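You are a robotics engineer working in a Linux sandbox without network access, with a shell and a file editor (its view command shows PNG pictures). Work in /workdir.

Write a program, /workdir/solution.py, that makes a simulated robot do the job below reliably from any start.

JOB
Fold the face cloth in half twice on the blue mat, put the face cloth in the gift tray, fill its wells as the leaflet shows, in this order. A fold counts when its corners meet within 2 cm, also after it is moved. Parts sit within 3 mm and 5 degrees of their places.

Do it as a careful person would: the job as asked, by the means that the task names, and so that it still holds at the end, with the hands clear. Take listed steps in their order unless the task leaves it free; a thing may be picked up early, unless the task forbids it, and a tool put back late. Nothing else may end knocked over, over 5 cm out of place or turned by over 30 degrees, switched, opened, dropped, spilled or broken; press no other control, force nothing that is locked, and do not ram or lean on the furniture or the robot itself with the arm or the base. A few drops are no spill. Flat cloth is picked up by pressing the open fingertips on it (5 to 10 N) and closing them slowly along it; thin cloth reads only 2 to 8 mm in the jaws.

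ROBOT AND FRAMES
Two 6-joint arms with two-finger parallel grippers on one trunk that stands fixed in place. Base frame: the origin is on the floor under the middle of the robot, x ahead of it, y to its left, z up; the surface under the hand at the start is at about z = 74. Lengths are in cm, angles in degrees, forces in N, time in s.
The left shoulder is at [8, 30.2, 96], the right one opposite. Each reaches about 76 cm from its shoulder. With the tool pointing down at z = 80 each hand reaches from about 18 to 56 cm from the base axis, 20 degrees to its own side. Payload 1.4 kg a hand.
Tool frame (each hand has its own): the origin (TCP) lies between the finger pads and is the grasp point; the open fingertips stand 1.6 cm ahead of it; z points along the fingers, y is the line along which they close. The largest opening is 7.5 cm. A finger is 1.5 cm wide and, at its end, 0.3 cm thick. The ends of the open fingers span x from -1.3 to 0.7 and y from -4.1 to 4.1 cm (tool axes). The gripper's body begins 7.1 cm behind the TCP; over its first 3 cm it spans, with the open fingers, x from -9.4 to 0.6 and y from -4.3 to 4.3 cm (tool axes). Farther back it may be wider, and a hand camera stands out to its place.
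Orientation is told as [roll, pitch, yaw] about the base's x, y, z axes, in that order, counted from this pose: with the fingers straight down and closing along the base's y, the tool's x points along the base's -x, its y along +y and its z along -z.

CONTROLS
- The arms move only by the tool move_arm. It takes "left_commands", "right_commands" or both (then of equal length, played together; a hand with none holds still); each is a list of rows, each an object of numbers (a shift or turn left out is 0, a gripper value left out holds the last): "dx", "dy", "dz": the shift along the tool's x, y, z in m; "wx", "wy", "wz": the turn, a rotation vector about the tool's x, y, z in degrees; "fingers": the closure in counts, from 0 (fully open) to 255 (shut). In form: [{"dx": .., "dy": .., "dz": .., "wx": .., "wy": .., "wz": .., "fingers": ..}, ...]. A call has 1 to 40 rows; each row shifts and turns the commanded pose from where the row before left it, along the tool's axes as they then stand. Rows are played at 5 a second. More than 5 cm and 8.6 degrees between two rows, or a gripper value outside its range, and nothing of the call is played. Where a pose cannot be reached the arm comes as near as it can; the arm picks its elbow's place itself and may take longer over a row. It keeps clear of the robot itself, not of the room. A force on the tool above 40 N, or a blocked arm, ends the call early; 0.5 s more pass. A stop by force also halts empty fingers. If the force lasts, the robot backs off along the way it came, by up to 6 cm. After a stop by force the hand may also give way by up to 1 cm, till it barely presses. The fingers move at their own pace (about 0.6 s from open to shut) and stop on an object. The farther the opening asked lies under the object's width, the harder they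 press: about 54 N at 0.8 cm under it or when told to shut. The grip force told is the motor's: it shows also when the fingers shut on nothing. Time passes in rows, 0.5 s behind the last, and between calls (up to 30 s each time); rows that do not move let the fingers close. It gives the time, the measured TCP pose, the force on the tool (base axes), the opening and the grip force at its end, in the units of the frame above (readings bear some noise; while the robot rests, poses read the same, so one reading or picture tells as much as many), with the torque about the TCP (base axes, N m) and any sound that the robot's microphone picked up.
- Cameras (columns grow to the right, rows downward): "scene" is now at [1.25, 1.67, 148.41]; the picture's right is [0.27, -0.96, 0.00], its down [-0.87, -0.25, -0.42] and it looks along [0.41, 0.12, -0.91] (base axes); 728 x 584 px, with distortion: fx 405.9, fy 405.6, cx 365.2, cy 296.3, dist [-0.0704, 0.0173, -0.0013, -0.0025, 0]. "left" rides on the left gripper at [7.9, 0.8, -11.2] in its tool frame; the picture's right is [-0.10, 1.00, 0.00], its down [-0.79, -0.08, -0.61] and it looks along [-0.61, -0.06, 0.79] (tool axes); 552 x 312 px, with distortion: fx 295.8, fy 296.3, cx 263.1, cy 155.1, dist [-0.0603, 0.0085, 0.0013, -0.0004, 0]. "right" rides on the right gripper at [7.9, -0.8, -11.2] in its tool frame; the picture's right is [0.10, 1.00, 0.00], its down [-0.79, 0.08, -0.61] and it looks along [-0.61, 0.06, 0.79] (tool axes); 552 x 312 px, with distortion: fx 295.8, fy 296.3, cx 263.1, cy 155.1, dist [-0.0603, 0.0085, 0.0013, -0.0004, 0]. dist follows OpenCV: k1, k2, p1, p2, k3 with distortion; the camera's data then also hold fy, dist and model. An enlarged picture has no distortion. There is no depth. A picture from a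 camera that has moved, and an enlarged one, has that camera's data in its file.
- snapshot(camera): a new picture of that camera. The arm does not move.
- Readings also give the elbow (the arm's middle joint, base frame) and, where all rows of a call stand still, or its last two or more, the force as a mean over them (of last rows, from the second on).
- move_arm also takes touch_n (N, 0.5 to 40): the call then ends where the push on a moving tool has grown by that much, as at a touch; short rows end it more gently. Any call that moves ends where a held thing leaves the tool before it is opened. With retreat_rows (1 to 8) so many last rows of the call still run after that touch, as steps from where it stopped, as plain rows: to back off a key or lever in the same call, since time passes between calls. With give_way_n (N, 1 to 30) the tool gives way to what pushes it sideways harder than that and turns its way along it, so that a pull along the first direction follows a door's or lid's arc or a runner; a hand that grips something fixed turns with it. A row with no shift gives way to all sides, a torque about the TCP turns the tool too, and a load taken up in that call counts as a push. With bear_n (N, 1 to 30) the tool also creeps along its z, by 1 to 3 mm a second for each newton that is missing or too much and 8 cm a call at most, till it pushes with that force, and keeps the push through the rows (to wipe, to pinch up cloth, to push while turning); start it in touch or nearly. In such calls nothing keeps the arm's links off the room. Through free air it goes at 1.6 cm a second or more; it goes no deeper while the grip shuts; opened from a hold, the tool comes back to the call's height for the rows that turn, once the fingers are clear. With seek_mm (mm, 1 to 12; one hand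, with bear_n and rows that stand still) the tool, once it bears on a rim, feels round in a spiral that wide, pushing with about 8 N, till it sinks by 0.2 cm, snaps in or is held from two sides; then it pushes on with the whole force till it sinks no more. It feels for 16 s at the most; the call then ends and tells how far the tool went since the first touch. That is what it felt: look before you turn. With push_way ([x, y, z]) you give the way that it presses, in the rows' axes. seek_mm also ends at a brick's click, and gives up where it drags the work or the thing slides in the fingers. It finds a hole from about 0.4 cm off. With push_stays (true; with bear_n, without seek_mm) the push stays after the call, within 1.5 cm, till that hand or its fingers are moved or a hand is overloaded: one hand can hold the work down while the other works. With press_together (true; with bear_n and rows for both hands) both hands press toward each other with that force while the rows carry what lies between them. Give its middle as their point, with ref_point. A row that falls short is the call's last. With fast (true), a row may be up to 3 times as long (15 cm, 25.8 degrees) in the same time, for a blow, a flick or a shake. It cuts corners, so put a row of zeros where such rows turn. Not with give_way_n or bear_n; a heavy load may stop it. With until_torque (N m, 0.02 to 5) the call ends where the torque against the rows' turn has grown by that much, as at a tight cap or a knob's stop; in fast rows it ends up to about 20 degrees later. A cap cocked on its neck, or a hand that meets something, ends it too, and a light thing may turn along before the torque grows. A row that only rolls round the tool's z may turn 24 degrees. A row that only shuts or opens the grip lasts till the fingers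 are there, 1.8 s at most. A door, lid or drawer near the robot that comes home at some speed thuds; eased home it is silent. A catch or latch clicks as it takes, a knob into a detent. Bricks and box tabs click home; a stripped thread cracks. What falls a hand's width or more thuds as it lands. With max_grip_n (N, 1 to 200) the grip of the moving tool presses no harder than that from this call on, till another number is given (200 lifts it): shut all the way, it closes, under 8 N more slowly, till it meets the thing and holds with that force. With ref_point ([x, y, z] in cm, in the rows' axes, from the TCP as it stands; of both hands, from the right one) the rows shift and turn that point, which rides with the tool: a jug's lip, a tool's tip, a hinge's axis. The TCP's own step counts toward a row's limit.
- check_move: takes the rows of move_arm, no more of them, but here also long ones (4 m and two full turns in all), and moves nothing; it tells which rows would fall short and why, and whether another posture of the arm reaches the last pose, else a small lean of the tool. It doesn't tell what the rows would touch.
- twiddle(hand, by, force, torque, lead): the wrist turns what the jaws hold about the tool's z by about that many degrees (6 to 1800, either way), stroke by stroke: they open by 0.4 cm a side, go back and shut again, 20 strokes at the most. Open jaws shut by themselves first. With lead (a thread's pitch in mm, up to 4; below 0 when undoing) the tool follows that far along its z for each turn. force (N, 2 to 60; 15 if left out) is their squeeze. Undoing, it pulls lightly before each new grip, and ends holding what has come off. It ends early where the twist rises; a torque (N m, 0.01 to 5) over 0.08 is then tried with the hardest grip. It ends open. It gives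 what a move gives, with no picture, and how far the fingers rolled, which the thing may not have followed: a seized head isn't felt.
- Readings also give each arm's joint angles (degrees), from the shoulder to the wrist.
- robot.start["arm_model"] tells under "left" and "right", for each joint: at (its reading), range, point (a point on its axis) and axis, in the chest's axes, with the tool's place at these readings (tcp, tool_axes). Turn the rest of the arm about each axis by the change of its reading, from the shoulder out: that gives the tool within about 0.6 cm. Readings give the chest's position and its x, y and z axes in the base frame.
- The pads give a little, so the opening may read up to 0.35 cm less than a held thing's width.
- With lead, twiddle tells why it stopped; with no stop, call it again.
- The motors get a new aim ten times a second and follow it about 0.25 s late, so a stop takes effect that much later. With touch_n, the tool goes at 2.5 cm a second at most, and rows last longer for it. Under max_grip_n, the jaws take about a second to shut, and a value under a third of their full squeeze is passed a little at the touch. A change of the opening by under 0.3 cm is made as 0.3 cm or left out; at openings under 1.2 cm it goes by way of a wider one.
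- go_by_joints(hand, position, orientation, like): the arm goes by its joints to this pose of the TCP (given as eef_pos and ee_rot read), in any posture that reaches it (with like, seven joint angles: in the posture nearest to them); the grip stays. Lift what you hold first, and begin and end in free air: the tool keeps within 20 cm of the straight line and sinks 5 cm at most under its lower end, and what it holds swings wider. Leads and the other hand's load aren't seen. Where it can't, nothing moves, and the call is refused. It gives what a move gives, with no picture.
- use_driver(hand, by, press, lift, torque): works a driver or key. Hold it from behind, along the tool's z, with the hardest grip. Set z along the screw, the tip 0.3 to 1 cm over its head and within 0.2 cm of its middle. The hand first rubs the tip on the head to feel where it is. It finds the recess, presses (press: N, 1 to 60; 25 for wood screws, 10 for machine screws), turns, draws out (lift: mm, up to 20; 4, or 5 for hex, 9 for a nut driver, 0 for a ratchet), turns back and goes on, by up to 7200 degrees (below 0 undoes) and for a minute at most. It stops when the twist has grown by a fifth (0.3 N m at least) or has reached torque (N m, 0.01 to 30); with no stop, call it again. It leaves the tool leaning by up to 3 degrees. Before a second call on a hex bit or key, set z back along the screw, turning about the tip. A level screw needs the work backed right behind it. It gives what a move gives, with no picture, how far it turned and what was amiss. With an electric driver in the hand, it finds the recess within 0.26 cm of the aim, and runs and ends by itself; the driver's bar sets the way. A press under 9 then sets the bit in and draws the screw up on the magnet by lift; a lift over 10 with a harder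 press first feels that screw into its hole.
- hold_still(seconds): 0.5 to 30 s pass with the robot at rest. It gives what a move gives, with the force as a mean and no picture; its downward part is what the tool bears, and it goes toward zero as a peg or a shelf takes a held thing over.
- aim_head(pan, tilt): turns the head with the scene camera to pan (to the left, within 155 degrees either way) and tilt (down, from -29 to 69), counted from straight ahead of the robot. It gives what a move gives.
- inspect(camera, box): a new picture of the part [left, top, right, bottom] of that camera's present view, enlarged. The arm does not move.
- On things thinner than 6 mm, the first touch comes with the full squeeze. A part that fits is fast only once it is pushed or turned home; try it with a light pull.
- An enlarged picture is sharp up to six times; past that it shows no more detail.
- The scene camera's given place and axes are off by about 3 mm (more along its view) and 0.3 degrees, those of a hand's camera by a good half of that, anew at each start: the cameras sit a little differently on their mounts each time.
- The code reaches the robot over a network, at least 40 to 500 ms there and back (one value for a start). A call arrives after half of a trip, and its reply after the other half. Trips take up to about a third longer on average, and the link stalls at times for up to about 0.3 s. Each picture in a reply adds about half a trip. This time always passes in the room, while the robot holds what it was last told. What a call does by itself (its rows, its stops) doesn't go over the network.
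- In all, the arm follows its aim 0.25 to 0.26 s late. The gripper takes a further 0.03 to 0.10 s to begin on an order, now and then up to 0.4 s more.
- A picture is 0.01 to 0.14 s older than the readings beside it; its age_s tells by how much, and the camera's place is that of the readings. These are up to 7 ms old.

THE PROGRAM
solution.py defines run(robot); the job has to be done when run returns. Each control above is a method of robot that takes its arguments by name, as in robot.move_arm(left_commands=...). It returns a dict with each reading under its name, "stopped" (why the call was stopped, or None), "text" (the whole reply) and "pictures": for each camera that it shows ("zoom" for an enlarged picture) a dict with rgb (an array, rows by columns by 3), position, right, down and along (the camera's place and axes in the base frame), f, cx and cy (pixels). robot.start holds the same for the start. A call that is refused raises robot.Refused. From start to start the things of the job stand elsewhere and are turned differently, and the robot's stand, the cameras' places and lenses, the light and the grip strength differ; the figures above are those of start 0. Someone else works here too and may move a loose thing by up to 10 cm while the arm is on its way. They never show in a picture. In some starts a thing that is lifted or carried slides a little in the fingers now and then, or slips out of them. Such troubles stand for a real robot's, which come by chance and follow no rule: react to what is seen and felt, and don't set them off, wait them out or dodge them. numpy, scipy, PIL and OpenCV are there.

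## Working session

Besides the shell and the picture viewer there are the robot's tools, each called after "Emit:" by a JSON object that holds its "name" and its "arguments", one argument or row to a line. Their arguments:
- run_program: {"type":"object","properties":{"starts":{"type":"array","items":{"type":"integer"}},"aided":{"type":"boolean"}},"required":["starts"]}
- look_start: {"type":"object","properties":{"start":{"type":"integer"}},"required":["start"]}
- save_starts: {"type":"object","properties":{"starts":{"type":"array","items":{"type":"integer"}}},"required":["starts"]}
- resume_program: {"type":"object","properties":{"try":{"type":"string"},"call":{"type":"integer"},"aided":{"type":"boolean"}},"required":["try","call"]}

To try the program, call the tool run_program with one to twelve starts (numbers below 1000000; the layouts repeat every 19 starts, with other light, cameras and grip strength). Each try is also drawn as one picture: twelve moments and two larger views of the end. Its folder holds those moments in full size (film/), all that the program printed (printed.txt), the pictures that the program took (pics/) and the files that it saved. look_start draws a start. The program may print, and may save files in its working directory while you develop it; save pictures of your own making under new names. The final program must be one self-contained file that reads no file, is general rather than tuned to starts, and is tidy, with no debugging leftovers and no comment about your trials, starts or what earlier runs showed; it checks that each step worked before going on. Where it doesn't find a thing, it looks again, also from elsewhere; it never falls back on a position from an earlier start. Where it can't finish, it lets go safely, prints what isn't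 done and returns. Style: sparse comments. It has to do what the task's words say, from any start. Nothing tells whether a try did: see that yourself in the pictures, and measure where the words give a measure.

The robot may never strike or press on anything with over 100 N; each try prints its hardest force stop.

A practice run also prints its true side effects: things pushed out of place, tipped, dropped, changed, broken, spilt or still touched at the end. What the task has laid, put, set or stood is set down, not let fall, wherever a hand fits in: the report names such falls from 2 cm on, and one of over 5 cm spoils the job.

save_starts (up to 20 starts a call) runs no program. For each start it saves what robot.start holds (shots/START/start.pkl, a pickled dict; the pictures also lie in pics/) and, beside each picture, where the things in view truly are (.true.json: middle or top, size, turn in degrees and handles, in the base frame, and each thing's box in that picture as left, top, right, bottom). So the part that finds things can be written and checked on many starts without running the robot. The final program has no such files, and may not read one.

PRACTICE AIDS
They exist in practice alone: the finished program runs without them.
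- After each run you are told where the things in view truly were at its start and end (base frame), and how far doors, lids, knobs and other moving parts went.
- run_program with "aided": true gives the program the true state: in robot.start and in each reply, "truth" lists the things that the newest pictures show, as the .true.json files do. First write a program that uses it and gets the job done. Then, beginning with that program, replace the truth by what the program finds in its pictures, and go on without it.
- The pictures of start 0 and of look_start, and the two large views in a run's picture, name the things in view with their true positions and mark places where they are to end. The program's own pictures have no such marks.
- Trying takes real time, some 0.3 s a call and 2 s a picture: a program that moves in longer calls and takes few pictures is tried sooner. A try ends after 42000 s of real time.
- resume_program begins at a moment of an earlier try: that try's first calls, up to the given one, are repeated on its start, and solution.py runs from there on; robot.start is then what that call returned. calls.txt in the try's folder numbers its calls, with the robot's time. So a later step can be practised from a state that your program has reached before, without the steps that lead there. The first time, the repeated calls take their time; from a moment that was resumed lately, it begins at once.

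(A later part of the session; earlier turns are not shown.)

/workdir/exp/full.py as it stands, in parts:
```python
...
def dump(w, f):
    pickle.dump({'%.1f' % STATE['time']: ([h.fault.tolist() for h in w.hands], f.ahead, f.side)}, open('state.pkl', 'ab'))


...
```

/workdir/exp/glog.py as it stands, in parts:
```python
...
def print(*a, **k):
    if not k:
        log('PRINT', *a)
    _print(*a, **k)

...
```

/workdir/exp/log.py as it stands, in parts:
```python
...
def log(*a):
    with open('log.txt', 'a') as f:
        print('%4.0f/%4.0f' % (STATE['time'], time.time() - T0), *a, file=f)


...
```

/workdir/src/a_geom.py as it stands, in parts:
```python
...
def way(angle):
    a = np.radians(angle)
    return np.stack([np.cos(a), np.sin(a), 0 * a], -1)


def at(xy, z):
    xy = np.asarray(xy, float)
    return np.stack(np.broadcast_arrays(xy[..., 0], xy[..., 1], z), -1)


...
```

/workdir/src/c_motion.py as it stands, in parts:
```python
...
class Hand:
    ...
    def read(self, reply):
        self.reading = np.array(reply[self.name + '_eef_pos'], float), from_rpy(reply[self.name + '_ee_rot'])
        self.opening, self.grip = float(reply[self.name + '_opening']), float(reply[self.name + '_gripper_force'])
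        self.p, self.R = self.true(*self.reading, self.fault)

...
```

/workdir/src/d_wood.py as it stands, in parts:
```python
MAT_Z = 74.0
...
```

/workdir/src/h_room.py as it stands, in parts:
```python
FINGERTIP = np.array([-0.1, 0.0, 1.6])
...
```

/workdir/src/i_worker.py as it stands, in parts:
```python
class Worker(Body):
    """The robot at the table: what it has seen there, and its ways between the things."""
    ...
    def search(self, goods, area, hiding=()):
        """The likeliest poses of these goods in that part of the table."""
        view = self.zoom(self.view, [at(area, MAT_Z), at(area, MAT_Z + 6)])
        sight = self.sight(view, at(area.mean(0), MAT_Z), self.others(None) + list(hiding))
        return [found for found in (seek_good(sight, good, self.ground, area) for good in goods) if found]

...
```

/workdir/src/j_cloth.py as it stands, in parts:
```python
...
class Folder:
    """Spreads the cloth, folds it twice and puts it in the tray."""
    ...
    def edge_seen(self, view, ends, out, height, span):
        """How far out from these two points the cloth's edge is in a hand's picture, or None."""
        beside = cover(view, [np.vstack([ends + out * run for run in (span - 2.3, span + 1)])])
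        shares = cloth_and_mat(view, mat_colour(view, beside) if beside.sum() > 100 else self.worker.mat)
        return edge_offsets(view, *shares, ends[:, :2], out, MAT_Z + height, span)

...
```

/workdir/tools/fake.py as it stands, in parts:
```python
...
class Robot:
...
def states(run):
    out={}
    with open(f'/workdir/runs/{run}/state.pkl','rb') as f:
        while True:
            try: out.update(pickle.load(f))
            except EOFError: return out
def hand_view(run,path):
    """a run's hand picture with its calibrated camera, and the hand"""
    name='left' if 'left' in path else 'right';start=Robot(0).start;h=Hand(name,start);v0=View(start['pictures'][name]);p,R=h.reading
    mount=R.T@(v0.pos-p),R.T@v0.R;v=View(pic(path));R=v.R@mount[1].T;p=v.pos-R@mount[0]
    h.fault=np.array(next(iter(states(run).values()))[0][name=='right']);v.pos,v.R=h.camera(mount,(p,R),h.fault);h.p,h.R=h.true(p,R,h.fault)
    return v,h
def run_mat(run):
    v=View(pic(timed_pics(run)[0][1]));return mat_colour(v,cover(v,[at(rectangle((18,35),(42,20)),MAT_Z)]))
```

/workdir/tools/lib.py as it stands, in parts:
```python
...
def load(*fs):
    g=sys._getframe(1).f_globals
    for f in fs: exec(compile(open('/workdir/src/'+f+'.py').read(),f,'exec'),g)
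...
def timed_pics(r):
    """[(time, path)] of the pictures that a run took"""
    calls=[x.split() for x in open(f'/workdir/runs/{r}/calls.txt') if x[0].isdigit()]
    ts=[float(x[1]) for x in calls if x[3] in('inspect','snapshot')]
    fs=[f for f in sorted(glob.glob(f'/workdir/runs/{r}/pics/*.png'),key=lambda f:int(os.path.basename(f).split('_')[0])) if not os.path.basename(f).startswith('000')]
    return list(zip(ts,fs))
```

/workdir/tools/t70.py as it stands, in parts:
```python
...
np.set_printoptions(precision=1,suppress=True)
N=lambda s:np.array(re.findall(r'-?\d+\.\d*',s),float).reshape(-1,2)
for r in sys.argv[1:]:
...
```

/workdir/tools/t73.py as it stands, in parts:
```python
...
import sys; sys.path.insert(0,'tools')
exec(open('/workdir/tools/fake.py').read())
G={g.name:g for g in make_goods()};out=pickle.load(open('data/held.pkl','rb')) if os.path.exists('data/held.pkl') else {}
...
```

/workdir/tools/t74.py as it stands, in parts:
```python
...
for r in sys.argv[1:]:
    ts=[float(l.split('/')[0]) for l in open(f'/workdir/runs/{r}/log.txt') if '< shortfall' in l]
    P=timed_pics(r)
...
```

View /workdir/pics/a.png

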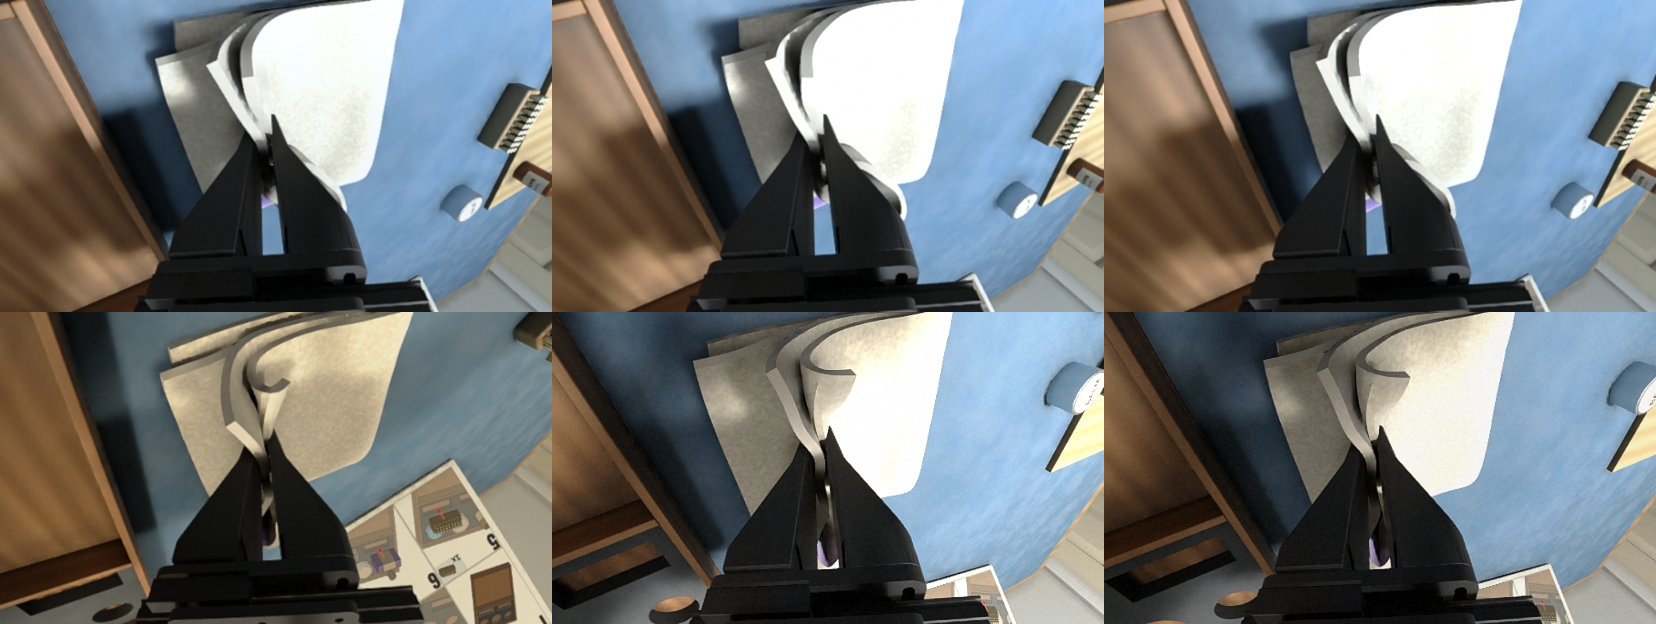

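```bash
cd /workdir && for r in data/r031_*; do echo $r; grep "== fold\|== to_tray\|< shortfall\|< corner_leads" $r/log.txt | sed 's#/ *[0-9]* # #; s/\[\[.*\]\] o/o/' | cut -c1-130; done; python3 tools/t68.py data/r032_* 2>&1 | cut -c1-200
```

```text
data/r031_133
 147 < corner_leads [ 2.1 -0.8]
 154 < corner_leads [ 1.2 -0.5]
 167 == fold_once o0.51 t76.0 1 2-1(0.9 0.3) 3-0(0.0 -0.2) max 0.9
 197 < shortfall 0.8699361830743636
 204 < shortfall 1.001757240598532
 211 < shortfall -0.33549579511534056
 224 == fold_twice o0.28 t78.1 1 1-0(-0.8 -0.4) 2-1(0.5 0.3) 3-0(0.7 -2.4) 3-2(1.0 -2.3) max 2.5
 272 == to_tray o0.28 t78.1 1 1-0(0.5 -0.8) 2-1(0.3 0.3) 3-0(1.2 -2.8) 3-2(0.3 -2.2) max 3.0
data/r031_135
 222 < corner_leads [ 1.7 -0.2]
 228 < corner_leads [ 1.  -0.2]
 242 == fold_once o0.52 t75.8 1 2-1(0.6 -0.8) 3-0(-0.4 -0.8) max 1.0
 276 < shortfall -0.2925918424149007
 288 == fold_twice o0.26 t77.1 1 1-0(-0.6 -0.2) 2-1(0.3 -0.8) 3-0(-0.4 -0.7) 3-2(-0.1 0.3) max 1.0
 348 == to_tray o0.26 t77.6 1 1-0(0.1 -0.2) 2-1(0.2 -0.8) 3-0(-0.1 -0.6) 3-2(-0.4 0.4) max 1.1
data/r031_140
 135 < corner_leads [ 1.2 -0.1]
 146 == fold_once o0.51 t75.8 1 2-1(0.9 -0.6) 3-0(-0.2 -0.5) max 1.1
 173 < shortfall 0.6269458731926065
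 181 < shortfall 0.7864550965464931
 187 < shortfall 0.14030115712357302
 200 == fold_twice o0.27 t78.2 1 1-0(-0.4 -0.4) 2-1(0.7 -0.6) 3-0(0.4 -2.3) 3-2(0.2 -1.3) max 2.4
 242 == to_tray o0.26 t78.1 1 1-0(0.1 -0.7) 2-1(0.7 -0.6) 3-0(0.8 -2.5) 3-2(-0.0 -1.2) max 2.6
data/r031_143
 126 < corner_leads [ 2.2 -0.3]
 132 < corner_leads [ 1.1 -0.4]
 145 == fold_once o0.52 t75.7 1 2-1(1.3 -0.8) 3-0(-0.4 -0.5) max 1.5
 170 < shortfall -0.04566770699518133
 181 == fold_twice o0.27 t77.4 1 1-0(-2.7 0.4) 2-1(1.1 -0.8) 3-0(-0.1 -1.3) 3-2(1.4 -0.9) max 3.0
 232 == to_tray o0.27 t78.0 1 1-0(-1.4 -0.3) 2-1(0.2 -0.2) 3-0(0.3 -1.4) 3-2(1.5 -0.9) max 2.0
data/r031_146
 193 < corner_leads [ 2.3 -0.7]
 200 < corner_leads [ 1.2 -0.3]
 213 == fold_once o0.51 t75.7 1 2-1(0.6 0.0) 3-0(-0.4 -0.2) max 0.6
 248 < shortfall 0.08786412575586283
 263 == fold_twice o0.26 t77.1 1 1-0(-1.4 -0.8) 2-1(0.3 0.0) 3-0(-0.2 -1.5) 3-2(0.8 -0.8) max 1.6
 317 == to_tray o0.25 t77.8 1 1-0(1.3 -0.9) 2-1(-1.6 0.2) 3-0(-0.1 -1.3) 3-2(0.2 -0.6) max 1.6
data/r031_147
 139 < corner_leads [ 1.4 -0.7]
 145 < corner_leads [ 1.1 -0.3]
 157 == fold_once o0.50 t75.8 1 2-1(1.0 -0.8) 3-0(-0.4 -0.5) max 1.3
 182 < shortfall 0.2673785521927724
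 196 == fold_twice o0.26 t77.5 1 1-0(-1.5 -0.1) 2-1(0.8 -0.9) 3-0(-0.2 -1.5) 3-2(0.5 -0.5) max 1.9
 239 == to_tray o0.26 t77.5 1 1-0(-0.7 -0.5) 2-1(0.4 -0.5) 3-0(-0.3 -1.5) 3-2(-0.0 -0.5) max 1.5
032_152 grip a3.9 u0.7 3-0 before [-0.6  1.5] o0.59 held 3 [-4.4  1.7  0.5] 0 [-3.5 -1.6  0.1] hand u-2.7 D 2.4 u0 -0.2 u3 0.5 a0 -0.2 a3 -0.3 top 77.3
032_153 grip a4.7 u1.2 3-0 before [-0.3  0.6] o0.65 held 3 [-4.2  2.   0.6] 0 [-3.3 -0.5  1.3] hand u-2.9 D 2.0 u0 -0.6 u3 0.8 a0 0.1 a3 0.3 top 77.4
032_154 grip a4.2 u1.5 3-0 before [0.  1.2] o0.69 held 3 [-3.4  1.2  1.3] 0 [-3.1 -2.6 -0.3] hand u-2.2 D 2.3 u0 0.1 u3 1.2 a0 -0.1 a3 -0.3 top 77.3
032_155 grip a3.3 u0.6 3-0 before [-0.6  1. ] o0.52 held 3 [-3.1  2.1  0.7] 0 [-2.5 -1.4 -1.4] hand u-3.0 D 2.3 u0 -0.0 u3 1.5 a0 0.3 a3 0.3 top 77.4
032_156 grip a3.2 u1.2 3-0 before [-0.9  1.2] o0.65 held 3 [-3.7  1.6  0.3] 0 [-2.8 -2.   0. ] hand u-1.9 D 1.9 u0 0.3 u3 1.0 a0 -0.2 a3 -0.1 top 77.2
032_157 grip a4.3 u1.6 3-0 before [-0.5  1.3] o0.62 held 3 [-4.4  1.4  0. ] 0 [-3.  -2.8 -0.4] hand u-2.0 D 1.6 u0 -0.1 u3 0.3 a0 0.1 a3 -0.0 top 77.4
032_160 grip a3.8 u1.4 3-0 before [-0.5  0.9] o0.67 held 3 [-3.7  1.5  0.1] 0 [-2.5 -2.7 -0.3] hand u-2.1 D 2.0 u0 -0.1 u3 1.0 a0 0.1 a3 0.0 top 77.1
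032_162 grip a3.7 u0.9 3-0 before [-0.3  1. ] o0.69 held 3 [-3.9  1.1  0.8] 0 [-3.  -2.6 -1.1] hand u-3.0 D 1.6 u0 -0.5 u3 0.0 a0 -0.5 a3 -0.5 top 77.0
032_164 grip a4.4 u0.9 3-0 before [-0.1  1.4] o0.62 held 3 [-4.3  2.1  0.3] 0 [-3.6  1.   0.8] hand u-0.8 D 2.3 u0 1.7 u3 2.6 a0 -0.1 a3 -0.2 top 77.1
032_165 grip a3.6 u1.4 3-0 before [-0.6  1.4] o0.67 held 3 [-4.   1.3  0.5] 0 [-2.6 -2.5 -0.1] hand u-2.2 D 2.3 u0 0.3 u3 1.0 a0 0.2 a3 -0.1 top 77.2
032_167 grip a4.2 u1.2 3-0 before [-0.2  0.7] o0.60 held 3 [-4.3  1.9  0.3] 0 [-3.3 -3.3 -1. ] hand u-2.4 D 1.7 u0 -0.2 u3 0.9 a0 -0.2 a3 -0.2 top 77.1
032_170 grip a3.0 u1.4 3-0 before [-0.6  0.8] o0.64 held 3 [-3.3  1.7  1.4] 0 [-2.5 -2.4 -0.3] hand u-3.1 D 2.1 u0 -0.4 u3 0.9 a0 -0.8 a3 -0.5 top 77.1
```

```bash
cd /workdir && cat tools/fake.py | head -70; sed -n '/== fold_once/,/== fold_twice/p' data/r032_164/log.txt | sed 's/\[\[.*\]\] o/o/' | cut -c1-140 | head -50
```

```text
"""Offline stand-in: a Worker filled from a saved survey, with no robot behind it."""
import sys; sys.path.insert(0,'/workdir/tools')
exec(open('/workdir/tools/t9.py').read().split("if __name__")[0])
load('b_kin','c_motion','g_clothsee','h_room','i_worker','j_cloth','k_pack')
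class Robot:
    class Refused(Exception): pass
    def __init__(s,n): s.start=pickle.load(open(f'/workdir/shots/{n}/start.pkl','rb'));s.rows=0;s.calls=0
    def aim_head(s,**k): pass
    def move_arm(s,left_commands=None,right_commands=None,**k):
        s.calls+=1;s.rows+=len(left_commands or right_commands);out={'stopped':None}
        for r in (left_commands or [])+(right_commands or []):
            assert np.linalg.norm([r.get(k,0) for k in('dx','dy','dz')])<.05 and np.linalg.norm([r.get(k,0) for k in('wx','wy','wz')])<8.6,r
        for h in s.w.hands: out.update({h.name+'_eef_pos':h.order[0],h.name+'_ee_rot':to_rpy(h.order[1]),h.name+'_gripper_force':20,h.name+'_opening':max(h.width,.4)})
        return out
def worker(n):
    d=pickle.load(open(f'/workdir/data/survey{n}.pkl','rb'));r=Robot(n);w=r.w=Worker(r);w.d=d
    w.snap=lambda h=None:asview(d['scene'],View);w.park();w.find_mat()
    w.note_tray(Tray(d['wood'][0]));w.board=Board(d['wood'][1]);w.room.put('board',[w.board.box()]);w.ground=Ground(w.board,w.tray,False)
    F=pickle.load(open('/workdir/data/found%d.pkl'%n,'rb'))
    for g in w.goods: w.place(Found(g,*F[g.name][:3]))
    w.zoom=lambda *a:asview(d['face cloth'],View)
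    return w
def states(run):
    out={}
    with open(f'/workdir/runs/{run}/state.pkl','rb') as f:
        while True:
            try: out.update(pickle.load(f))
            except EOFError: return out
def hand_view(run,path):
    """a run's hand picture with its calibrated camera, and the hand"""
    name='left' if 'left' in path else 'right';start=Robot(0).start;h=Hand(name,start);v0=View(start['pictures'][name]);p,R=h.reading
    mount=R.T@(v0.pos-p),R.T@v0.R;v=View(pic(path));R=v.R@mount[1].T;p=v.pos-R@mount[0]
    h.fault=np.array(next(iter(states(run).values()))[0][name=='right']);v.pos,v.R=h.camera(mount,(p,R),h.fault);h.p,h.R=h.true(p,R,h.fault)
    return v,h
def run_mat(run):
    v=View(pic(timed_pics(run)[0][1]));return mat_colour(v,cover(v,[at(rectangle((18,35),(42,20)),MAT_Z)]))
 228/ 943 == fold_once o0.52 t76.0 1 2-1(1.4 -1.4) 3-0(-0.1 -1.4) max 2.0
 228/ 945     wood Tray [42.9  1.1  4.8] 1.00
 228/ 946     wood Board [ 46.7  66.1 -83.2] 0.89
 228/ 949 > quad
 228/ 956 < quad [[27.8 12.8] [41.3 14.3] [39.8 41.8] [26.6 41.1]]
 233/ 959    1r  l[-8.5 59.9 99.2] e[0 2 2] Fz-2 o4.96 o0.52 t76.0
 237/ 967    18r  l[31.1 40.  79.9] e[2 1 1] Fz2 o4.96 o0.52 t76.0
 237/ 967 > unmoved
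 237/ 969 < unmoved True
 237/ 969 > tray_moved
 237/ 972     wood Tray [42.9  1.1  4.8] 1.00
 237/ 972 < tray_moved False
 237/ 973     sighted left 1.34 [30.9 41.3 74. ] -87 lean 0
 237/ 973 > pinch
 240/ 975    1r  l[31.1 41.2 77.2] e[3 0 1] Fz2 o4.96 o0.52 t76.0
 241/ 979    1r  l[30.7 41.1 77. ] e[-2 -1 -2] Fz-2 o4.96 o0.52 t76.0
 242/ 981    1r  l[30.8 41.2 77.1] e[ 0  0 -1] Fz-2 o4.96 o0.52 t76.0
 244/ 987    7r bear_n  l[30.9 41.3 76.7] e[0 0 0] Fz1 o4.96 o0.52 t76.0
 246/1000    7r bear_n  l[30.9 41.2 75.9] e[0 0 0] Fz10 o4.96 o0.52 t76.0
 249/1024    10r max_grip_n bear_n  l[31.  39.2 76. ] e[0 0 0] Fz12 o0.87 o0.49 t77.5
 250/1031    1r  l[30.9 39.1 77.1] e[-1 -2 -4] Fz-1 o0.81 o0.48 t78.3
 250/1031 < pinch True
 251/1041    4r  l[31.4 34.1 79.6] e[ 2 -2 -3] Fz-2 o0.81 o0.42 t81.1
 255/1071    15r  l[32.2 16.8 79.7] e[ 2 -4  2] Fz0 o0.62 o0.26 t81.1
 256/1079    1r  l[32.  17.1 79.4] e[ 1 -2 -1] Fz1 o0.62 o0.26 t80.8
 256/1085    1r  l[32.  17.2 79.4] e[ 0  0 -1] Fz0 o0.62 o0.26 t80.7
 256/1085 > shortfall
 256/1087 < shortfall 0.7437902962816756
 260/1116    8r  l[31.4 27.1 84.2] e[-1  3  1] Fz-0 o0.62 o0.32 t85.1
 262/1142    10r  l[31.9 16.7 79.5] e[-1  2  1] Fz0 o0.62 o0.25 t81.2
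 263/1151    1r  l[32.1 16.6 79.4] e[ 0  1 -1] Fz1 o0.62 o0.25 t81.2
 263/1151 > shortfall
 263/1154 < shortfall 0.8161918557799682
 267/1188    8r  l[31.6 26.3 84. ] e[ 1  2 -1] Fz-1 o0.62 o0.31 t84.9
 269/1218    10r  l[32.2 15.5 79.3] e[ 1 -1 -1] Fz0 o0.62 o0.25 t81.1
 270/1228    1r  l[32.  15.7 79.3] e[ 0  1 -1] Fz-0 o0.62 o0.25 t81.0
 270/1228 > shortfall
 270/1232 < shortfall 0.07862272775738025
 272/1252    1r  l[32.1 15.5 78.5] e[0 2 1] Fz1 o0.62 o0.25 t80.6
 273/1266    1r  l[32.1 15.4 78.5] e[0 2 0] Fz1 o4.31 o0.27 t78.5
 276/1281    11r  l[32.4  8.5 84.1] e[-1  1  0] Fz-1 o4.31 o0.28 t77.1
 282/1295    24r  l[-8.5 59.5 99. ] e[ 0 -1  0] Fz-1 o4.31 o0.28 t77.1
 282/1297 == fold_twice o0.28 t77.1 1 1-0(-0.3 1.9) 2-1(1.1 -1.4) 3-0(-0.2 -0.9) 3-2(-1.1 -1.4) max 2.8
```

```bash
cd /workdir && cat > tools/t75.py <<'EOF'
"""what predicts the landing of the second fold"""
exec(open('/workdir/tools/fake.py').read())
import re
np.set_printoptions(precision=2,suppress=True,linewidth=200)
rows=[]
for r in sys.argv[1:]:
  try:
    L=open(f'/workdir/runs/{r}/log.txt').read().split('\n')
    i=[k for k,l in enumerate(L) if '== fold_once' in l][0];j=[k for k,l in enumerate(L) if '== fold_twice' in l][0];L=L[i:j+1]
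    _,ahead,side=list(states(r).values())[1]
    quad=np.array([[float(x) for x in re.findall(r'-?\d+\.\d*',l.split('quad')[1])] for l in L if '< quad' in l][-1]).reshape(4,2)
    corner=quad[[0,3]][::side][0];out=way(ahead-90*side)
    C=lambda l:np.array(eval(re.search(r'\[\[.*\]\]',l)[0]))
    c0=C(L[0]);u=c0[:,:2]@out[:2];order=np.lexsort((c0[:,2],u<u.mean()))[[0,1,3,2]];E=C(L[-1])[order,:2]@out[:2]
    land0,land3=E[3]-E[0],E[2]-E[1]
    k=max(k for k,l in enumerate(L) if '> pinch' in l);ops=[float(re.search(r' o(\S+)',l)[1]) for l in L[k:] if ' e[' in l];ops=[o for o in ops if o<2]
    w=Worker(Robot(0));w.mat=run_mat(r);f=Folder(w);P=timed_pics(r);got=[]
    for l in L:
        if '< shortfall' in l:
            t=float(l.split('/')[0]);v,h=hand_view(r,min((p for p in P if 'left' in p[1] or 'right' in p[1]),key=lambda p:abs(p[0]-t))[1])
            ends=at(corner,MAT_Z)+way(ahead)*[[0.5],[11]]
            e=f.edge_seen(v,ends,out,1.2,2.0);c=f.edge_seen(v,ends-out*f.FOLDED_LENGTH,-out,1.6,3.0)
            got.append((float(l.split()[-1]),(h.p+h.R@FINGERTIP-at(corner,0))@out,e,c))
    for s,hp,e,c in got:
        d=hp-got[-1][1];print(r[-3:],'o %.2f %.2f %.2f'%(ops[0],ops[1],ops[-1]),'s %5.2f hand %5.2f'%(s,hp),'e',e,'c',c,'land %.1f %.1f'%(land0+d,land3+d),'u2 %.1f'%(E[1]-E[0]))
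        if e is not None and c is not None: rows.append([s,hp,*e,*c,land0+d,land3+d,ops[1],len(got),E[1]-E[0]])
  except Exception as x: print(r,repr(x))
pickle.dump(rows,open('/workdir/data/land.pkl','wb'))
EOF
python3 tools/t75.py $(cd runs; ls -d 031_* 032_*)
```

```text
133 o 0.67 0.45 0.43 s  0.87 hand -4.48 e [0.02 0.49] c [0.5  0.09] land -2.4 0.3 u2 -0.3
133 o 0.67 0.45 0.43 s  1.00 hand -3.74 e [-0.02  0.38] c [0.57 0.27] land -1.6 1.1 u2 -0.3
133 o 0.67 0.45 0.43 s -0.34 hand -2.52 e [0.1  0.59] c [-0.3 -0.3] land -0.4 2.3 u2 -0.3
135 o 0.87 0.73 0.73 s -0.29 hand -4.53 e [ 0.01 -0.24] c [-0.19 -0.52] land -0.2 -0.3 u2 0.8
140 o 1.01 0.95 0.95 s  0.63 hand -4.57 e [-0.28  0.12] c [0.71 0.25] land -1.8 -0.1 u2 0.6
140 o 1.01 0.95 0.95 s  0.79 hand -3.77 e [-0.41  0.09] c [0.88 0.35] land -1.0 0.7 u2 0.6
140 o 1.01 0.95 0.95 s  0.14 hand -3.13 e [-0.36  0.29] c [ 0.43 -0.19] land -0.4 1.3 u2 0.6
143 o 1.00 0.96 0.96 s -0.05 hand -4.68 e [-0.35 -0.49] c [0.21 0.53] land 0.4 0.9 u2 0.8
146 o 0.85 0.70 0.68 s  0.09 hand -4.46 e [-0.26 -0.01] c [0.19 0.19] land -0.8 0.8 u2 -0.0
147 o 0.81 0.68 0.66 s  0.27 hand -4.55 e [-0.37 -0.17] c [0.56 0.26] land -0.1 0.5 u2 0.9
152 o 0.67 0.59 0.59 s  0.56 hand -4.77 e [-0.06 -0.52] c [ 0.41 -0.16] land -0.6 -1.1 u2 1.2
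152 o 0.67 0.59 0.59 s  0.43 hand -4.33 e [-0.04 -0.47] c [ 0.29 -0.07] land -0.1 -0.6 u2 1.2
153 o 0.80 0.70 0.65 s  0.13 hand -4.60 e [-0.48 -0.53] c [0.55 0.31] land -0.4 0.3 u2 0.7
154 o 0.84 0.72 0.69 s  0.20 hand -4.68 e [-0.31 -0.95] c [0.4  0.59] land 0.2 0.1 u2 1.3
155 o 0.67 0.61 0.52 s -0.15 hand -4.83 e [-1.27 -1.05] c [1.17 1.09] land 0.5 1.1 u2 0.9
156 o 0.72 0.67 0.65 s  0.91 hand -5.01 e [-0.11 -0.65] c [0.68 0.14] land -0.5 -0.8 u2 0.9
156 o 0.72 0.67 0.65 s -0.01 hand -4.13 e [-0.03 -0.43] c [ 0. -0.] land 0.3 0.1 u2 0.9
157 o 0.70 0.62 0.62 s  0.55 hand -4.75 e [-0.2  -0.63] c [0.56 0.09] land -0.5 -1.2 u2 1.1
157 o 0.70 0.62 0.62 s  0.10 hand -4.30 e [-0.17 -0.52] c [0.24 0.01] land -0.1 -0.7 u2 1.1
160 o 0.87 0.67 0.67 s  0.09 hand -4.61 e [-0.42 -0.45] c [0.5  0.52] land -0.1 0.1 u2 0.9
162 o 0.76 0.73 0.69 s -0.02 hand -4.85 e [-0.03 -0.78] c [ 0. -0.] land -0.3 -0.8 u2 1.0
164 o 0.87 0.81 0.62 s  0.74 hand -4.85 e [-0.51 -1.11] c [0.99 0.7 ] land 0.4 -0.1 u2 1.4
164 o 0.87 0.81 0.62 s  0.82 hand -4.20 e [-0.5  -1.03] c [1.02 0.72] land 1.1 0.6 u2 1.4
164 o 0.87 0.81 0.62 s  0.08 hand -3.35 e [-0.65 -0.73] c [ 0.75 -0.13] land 1.9 1.4 u2 1.4
165 o 0.77 0.67 0.67 s  0.21 hand -4.83 e [-0.02 -0.67] c [0.16 0.12] land 0.3 -0.5 u2 1.5
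167 o 0.80 0.60 0.60 s -0.13 hand -4.69 e [-0.35 -0.52] c [0.29 0.27] land -0.1 0.0 u2 1.0
170 o 0.80 0.68 0.64 s -0.24 hand -4.95 e [-0.92 -1.14] c [0.79 1.02] land 0.1 0.5 u2 0.9
```

```bash
cd /workdir && python3 - <<'EOF'
import pickle,numpy as np
np.set_printoptions(precision=2,suppress=True,linewidth=200)
A=np.array(pickle.load(open('data/land.pkl','rb')))
A=A[(A[:,8]>.5)&(A[:,8]<.85)]
s,h,e0,e1,c0,c1,l0,l3=A[:,:8].T
y=(l0+l3)/2
def fit(name,*X,y=y):
    X=np.c_[(np.ones(len(y)),)+X];b=np.linalg.lstsq(X,y,rcond=None)[0];r=y-X@b
    H=np.diag(X@np.linalg.pinv(X));print(name,b,'sd %.2f loo %.2f max %.2f'%(r.std(),np.sqrt(((r/(1-H))**2).mean()),abs(r).max()))
fit('const')
fit('h',h);fit('h-e',h-e0);fit('h,e',h,e0);fit('s',c0+e0);fit('h-e,s',h-e0,c0+e0);fit('h,e,c',h,e0,c0);fit('all',h,e0,e1,c0,c1)
fit('h-e,s1',h-e0,c1+e0);fit('h-e,sm',h-e0,(c0+c1)/2+e0)
print(np.c_[h-e0,c0+e0,y,l0,l3])
EOF
```

```text
const [0.01] sd 0.59 loo 0.62 max 1.67
h [4.51 0.99] sd 0.46 loo 0.55 max 1.05
h-e [4.58 1.08] sd 0.26 loo 0.28 max 0.52
h,e [ 4.12  0.99 -1.2 ] sd 0.25 loo 0.29 max 0.53
s [ 0.08 -0.49] sd 0.58 loo 0.65 max 1.65
h-e,s [ 4.57  1.08 -0.05] sd 0.26 loo 0.29 max 0.52
h,e,c [ 4.11  0.99 -1.23 -0.03] sd 0.25 loo 0.30 max 0.53
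all [ 4.91  1.17 -0.9  -0.23 -0.26  0.41] sd 0.23 loo 0.36 max 0.50
h-e,s1 [5.03 1.18 0.46] sd 0.24 loo 0.31 max 0.50
h-e,sm [4.78 1.13 0.33] sd 0.25 loo 0.29 max 0.53
[[-4.55 -0.18 -0.24 -0.17 -0.3 ]
 [-4.19 -0.07 -0.01 -0.78  0.75]
 [-4.18  0.19  0.23 -0.05  0.52]
 [-4.71  0.34 -0.84 -0.58 -1.09]
 [-4.29  0.25 -0.39 -0.14 -0.64]
 [-4.12  0.07 -0.05 -0.41  0.32]
 [-4.37  0.09  0.14  0.22  0.06]
 [-3.56 -0.09  0.79  0.48  1.11]
 [-4.91  0.58 -0.68 -0.54 -0.82]
 [-4.1  -0.03  0.2   0.34  0.06]
 [-4.54  0.35 -0.84 -0.51 -1.18]
 [-4.13  0.07 -0.4  -0.06 -0.73]
 [-4.19  0.08 -0.   -0.11  0.11]
 [-4.82 -0.03 -0.53 -0.29 -0.77]
 [-4.34  0.47  0.18  0.42 -0.06]
 [-3.7   0.53  0.83  1.07  0.6 ]
 [-2.7   0.1   1.68  1.92  1.44]
 [-4.81  0.14 -0.09  0.26 -0.45]
 [-4.34 -0.06 -0.05 -0.1   0.  ]
 [-4.02 -0.13  0.28  0.11  0.45]]
```

```bash
cd /workdir && for r in data/r030_*; do echo $r; grep "BEFORE\|OPENED\|DRAGGED\|== to_tray" $r/log.txt | sed 's#/ *[0-9]* # #; s/\[\[.*\]\] o/o/' | cut -c1-130; done
```

```text
data/r030_114
 315 BEFORE 1-0(0.2 -1.8) 2-1(0.6 -1.0) 3-0(0.0 -1.7) 3-2(-0.8 1.1) max 2.9
 333 BEFORE 1-0(0.2 -1.8) 2-1(0.6 -1.0) 3-0(0.0 -1.7) 3-2(-0.8 1.1) max 2.9
 351 BEFORE 1-0(0.2 -1.7) 2-1(0.5 -1.0) 3-0(0.0 -1.7) 3-2(-0.7 1.0) max 2.8
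data/r030_115
 345 BEFORE 1-0(-0.9 -0.4) 2-1(0.2 -0.8) 3-0(-0.6 -1.3) 3-2(0.1 -0.1) max 1.4
 383 OPENED 1-0(-0.8 -0.7) 2-1(0.5 -0.4) 3-0(-0.3 -1.3) 3-2(-0.0 -0.2) max 1.3
 384 DRAGGED 1-0(-0.8 -0.7) 2-1(0.5 -0.4) 3-0(-0.2 -1.3) 3-2(0.1 -0.2) max 1.3
 390 == to_tray o0.25 t77.4 1 1-0(-0.6 -0.9) 2-1(0.4 -0.4) 3-0(-0.1 -1.4) 3-2(0.1 -0.1) max 1.4
data/r030_117
 343 BEFORE 1-0(-2.0 0.6) 2-1(0.4 -1.1) 3-0(-0.7 -1.4) 3-2(0.8 -1.0) max 2.4
 386 OPENED 1-0(-1.0 -0.2) 2-1(0.0 -0.9) 3-0(-0.7 -1.6) 3-2(0.2 -0.6) max 1.8
 388 DRAGGED 1-0(-1.0 -0.2) 2-1(0.1 -1.0) 3-0(-0.6 -1.7) 3-2(0.3 -0.4) max 1.8
 394 == to_tray o0.26 t77.6 1 1-0(-1.0 -0.2) 2-1(0.0 -0.9) 3-0(-0.6 -1.6) 3-2(0.3 -0.4) max 1.7
data/r030_120
 328 BEFORE 1-0(-0.1 -0.5) 2-1(0.2 -0.8) 3-0(-0.4 -1.2) 3-2(-0.5 0.1) max 1.3
 368 OPENED 1-0(0.2 -0.4) 2-1(0.5 -0.7) 3-0(-0.4 -1.1) 3-2(-1.0 0.0) max 1.3
 369 DRAGGED 1-0(0.2 -0.4) 2-1(0.5 -0.7) 3-0(-0.4 -1.1) 3-2(-1.0 0.0) max 1.3
 375 == to_tray o0.27 t77.5 1 1-0(0.4 -0.5) 2-1(0.5 -0.7) 3-0(-0.2 -1.3) 3-2(-1.0 0.0) max 1.5
data/r030_121
 330 BEFORE 1-0(0.1 -0.5) 2-1(-0.1 -0.8) 3-0(-0.2 -1.4) 3-2(-0.2 -0.1) max 1.4
 370 OPENED 1-0(0.4 -1.1) 2-1(0.2 -0.5) 3-0(-0.3 -1.1) 3-2(-0.9 0.5) max 1.7
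 371 DRAGGED 1-0(0.3 -1.0) 2-1(0.3 -0.4) 3-0(-0.3 -1.0) 3-2(-0.9 0.4) max 1.5
 377 == to_tray o0.25 t77.5 1 1-0(0.5 -1.1) 2-1(0.3 -0.4) 3-0(-0.2 -1.1) 3-2(-1.0 0.4) max 1.7
data/r030_122
 350 BEFORE 1-0(-0.1 -0.1) 2-1(0.0 0.0) 3-0(0.1 -0.9) 3-2(0.2 -0.8) max 0.9
 394 OPENED 1-0(-0.4 -0.2) 2-1(0.4 0.2) 3-0(-0.0 -1.3) 3-2(-0.0 -1.3) max 1.3
 396 DRAGGED 1-0(-0.4 -0.2) 2-1(0.4 0.2) 3-0(-0.0 -1.3) 3-2(-0.0 -1.3) max 1.3
 402 == to_tray o0.26 t77.6 1 1-0(-0.2 -0.3) 2-1(0.3 0.2) 3-0(0.2 -1.4) 3-2(0.1 -1.3) max 1.4
```

```bash
cd /workdir && for r in data/r029_*; do echo $r; grep "== fold_tw\|== to_tray" $r/log.txt | sed 's#/ *[0-9]* # #; s/\[\[.*\]\] o/o/' | cut -c1-130; done; diff <(sed -n '/^class Pinch/,/def __init__(self, worker)/p' old/src_030/j_cloth.py) <(sed -n '/^class Pinch/,/def __init__(self, worker)/p' src/j_cloth.py); for r in data/r028_*; do grep "## after\|## transfer\|== fold_tw" $r/log.txt | sed 's#/ *[0-9]* # #; s/\[\[.*\]\] o/o/' | cut -c1-130 | grep -B2 "after 0 4.2" | grep -v transfer; done
```

```text
data/r029_88
 272 == fold_twice o0.28 t78.5 1 1-0(-1.4 -1.4) 2-1(1.8 -1.5) 3-0(-1.5 -2.2) 3-2(-1.9 0.8) max 3.0
 325 == to_tray o0.25 t78.4 1 1-0(-0.2 0.2) 2-1(0.5 -2.5) 3-0(-0.7 -1.1) 3-2(-1.0 1.3) max 2.6
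data/r029_89
 271 == fold_twice o0.26 t79.2 1 1-0(-2.2 -0.9) 2-1(0.4 -0.7) 3-0(-2.2 -2.3) 3-2(-0.3 -0.7) max 3.1
 314 == to_tray o0.27 t78.8 1 1-0(-2.0 -0.7) 2-1(0.3 -0.6) 3-0(-2.8 -1.6) 3-2(-1.1 -0.3) max 3.2
data/r029_90
 196 == fold_twice o0.27 t77.3 1 1-0(-0.9 0.2) 2-1(0.4 -1.1) 3-0(-1.0 -1.1) 3-2(-0.5 -0.2) max 1.5
 242 == to_tray o0.25 t78.1 1 1-0(1.0 0.2) 2-1(-1.4 -0.6) 3-0(-1.2 -0.5) 3-2(-0.8 -0.1) max 2.3
data/r029_91
 228 == fold_twice o0.28 t76.8 1 1-0(0.1 -0.0) 2-1(0.4 -1.2) 3-0(-0.5 -1.0) 3-2(-1.0 0.2) max 1.3
 277 == to_tray o0.27 t77.9 1 1-0(1.1 -0.8) 2-1(0.0 -1.1) 3-0(-0.2 -1.1) 3-2(-1.3 0.7) max 2.2
data/r029_97
 266 == fold_twice o0.28 t77.2 1 1-0(-0.3 0.2) 2-1(0.4 -1.3) 3-0(-0.9 -0.9) 3-2(-1.0 0.2) max 1.4
 317 == to_tray o0.26 t77.8 1 1-0(1.7 0.3) 2-1(-0.4 -0.9) 3-0(-0.3 -0.6) 3-2(-1.6 -0.0) max 2.2
data/r029_99
 239 == fold_twice o0.28 t77.1 1 1-0(0.3 -1.6) 2-1(0.1 -0.9) 3-0(-0.5 -1.0) 3-2(-0.9 1.5) max 2.5
 289 == to_tray o0.27 t77.7 1 1-0(0.9 -2.3) 2-1(0.0 -0.7) 3-0(-0.4 -1.2) 3-2(-1.2 1.9) max 3.2
6c6,7
<         self.opening = (depth + 0.9) / way(tip)[0]
---
>         self.height = 0.5 + held / 2
>         self.opening = min((depth + 0.9) / way(tip)[0], 7.5)
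16,19c17,21
<     CORNER, END, STACK, UNPINCH = Pinch(3.2, 0, 7, 0.15), Pinch(3.8, 4, 9, 0.58), Pinch(6.0, 10, 9, 0.5, 1.3), Pinch(6.0, 0)
<     INSET, END_FROM_CREASE, END_SHIFT, STRIPE, STACK_FROM_END = 2.0, 9.8, 0.35, 10.7, 4.2
<     # The second fold draws the outer layer in. For that, the first leaves the top layer askew, its two corners ahead by these.
<     SKEW, LEEWAY = 1.1, np.array([-0.65, 0.8])
---
>     CORNER, END, STACK, UNPINCH = Pinch(3.2, 0, 7, 0.15), Pinch(4.0, 4, 9, 0.58), Pinch(6.6, 10, 9, 0.5, 1.3), Pinch(6.6, 0)
>     INSET, END_FROM_EDGE, END_SHIFT, STACK_FROM_END = 2.0, 4.3, 0.2, 4.2
>     STRIPE, FOLDED_LENGTH, EVEN_GRIP, KNOCK = 10.7, 14.95, (0.55, 0.85), 3.0
>     # The second fold draws the outer layer in. For that, the first leaves the top layer askew: its corners ahead by these, and aside.
>     LEEWAY, ASIDE = np.array([-0.4, 1.0]), 1.05
24,29c26,31
<     END_UP = [(7, 4.3, 0, 0.8), (13.8, 8.5, -10, 0.8)]
<     END_DOWN = [(-7.3, 6.5, -25, 0.8), (-4.1, 4, -25, 0.8), (-4.5, 4, -25, 0.8)]
<     END_DROP = [(-4.1, 3, -25, 4.3), (-2.7, 3.5, 0, 4.3), (0.3, 4.1, 20, 4.3), (3.3, 4.6, 20, 4.3), (3.6, 8.5, 10, 4.3)]
<     STACK_UP = [(8, 4.5, 25, 1.2), (11, 9, 25, 1.2), (12, 15.5, 25, 1.2)]
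<     STACK_DOWN = [(14, 15, 25, 1.2), (14, 9.5, 25, 1.2), (10.5, 6.5, 25, 1.2), (8, 4.5, 25, 1.2)]
<     STACK_DROP = [(6.2, 2.6, 12, 1.2), UNPINCH.stage(1.2, 1.8), UNPINCH.stage(6.6, 1.1), UNPINCH.stage(6.6, 7)]
---
>     END_UP = [(7, 4.3, 0, 0.8)]
>     END_DOWN = [(-13.8, 8.5, -10, 0.8), (-7.4, 6.5, -25, 0.8), (-4.2, 4, -25, 0.8), (-4.6, 4, -25, 0.8)]
>     END_DROP = [(-4.2, 3, -25, 4.3), (-2.8, 3.5, 0, 4.3), (0.3, 4.1, 20, 4.3), (3.3, 4.6, 20, 4.3), (3.6, 8.5, 10, 4.3)]
>     STACK_UP = [(8.5, 4.5, 25, 1.2), (11.3, 9, 25, 1.2), (12, 15.2, 25, 1.2)]
>     STACK_DOWN = [(14, 14.7, 25, 1.2), (14, 9.2, 25, 1.2), (11, 6.5, 25, 1.2), (8.6, 4.5, 25, 1.2)]
>     STACK_DROP = [(6.8, 2.6, 12, 1.2), UNPINCH.stage(1.2, 1.8), UNPINCH.stage(7.2, 1.1), UNPINCH.stage(7.2, 7)]
 171 == fold_twice o0.27 t77.5 1 1-0(-1.2 -0.2) 2-1(0.7 -1.0) 3-0(-0.4 -1.5) 3-2(0.1 -0.3) max 1.6
 211 ## after 0 4.2 o0.26 t77.2 1-0(-0.4 -0.1) 2-1(0.0 -0.8) 3-0(-0.3 -1.3) 3-2(0.1 -0.4) max 1.3
 209 == fold_twice o0.27 t77.3 1 1-0(-1.3 -0.2) 2-1(-0.4 -0.5) 3-0(-1.1 -1.8) 3-2(0.6 -1.1) max 2.1
 257 ## after 0 4.2 o0.25 t77.5 1-0(0.5 -0.2) 2-1(-1.0 0.0) 3-0(-0.7 -1.3) 3-2(-0.2 -1.1) max 1.7
 241 == fold_twice o0.28 t77.2 1 1-0(-0.4 0.2) 2-1(0.4 -1.0) 3-0(-0.8 -1.3) 3-2(-0.8 -0.5) max 1.5
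 280 ## after 0 4.2 o0.26 t77.1 1-0(0.3 -0.2) 2-1(0.5 -0.9) 3-0(-0.4 -1.2) 3-2(-1.1 -0.0) max 1.3
 209 ## after 1 4.2 o0.27 t76.7 1-0(-0.9 0.9) 2-1(-0.4 -1.1) 3-0(-1.0 -0.8) 3-2(0.3 -0.6) max 1.7
 251 ## after 0 4.2 o0.26 t76.7 1-0(-0.6 0.5) 2-1(0.2 -1.5) 3-0(-0.4 -1.3) 3-2(0.0 -0.3) max 1.8
```

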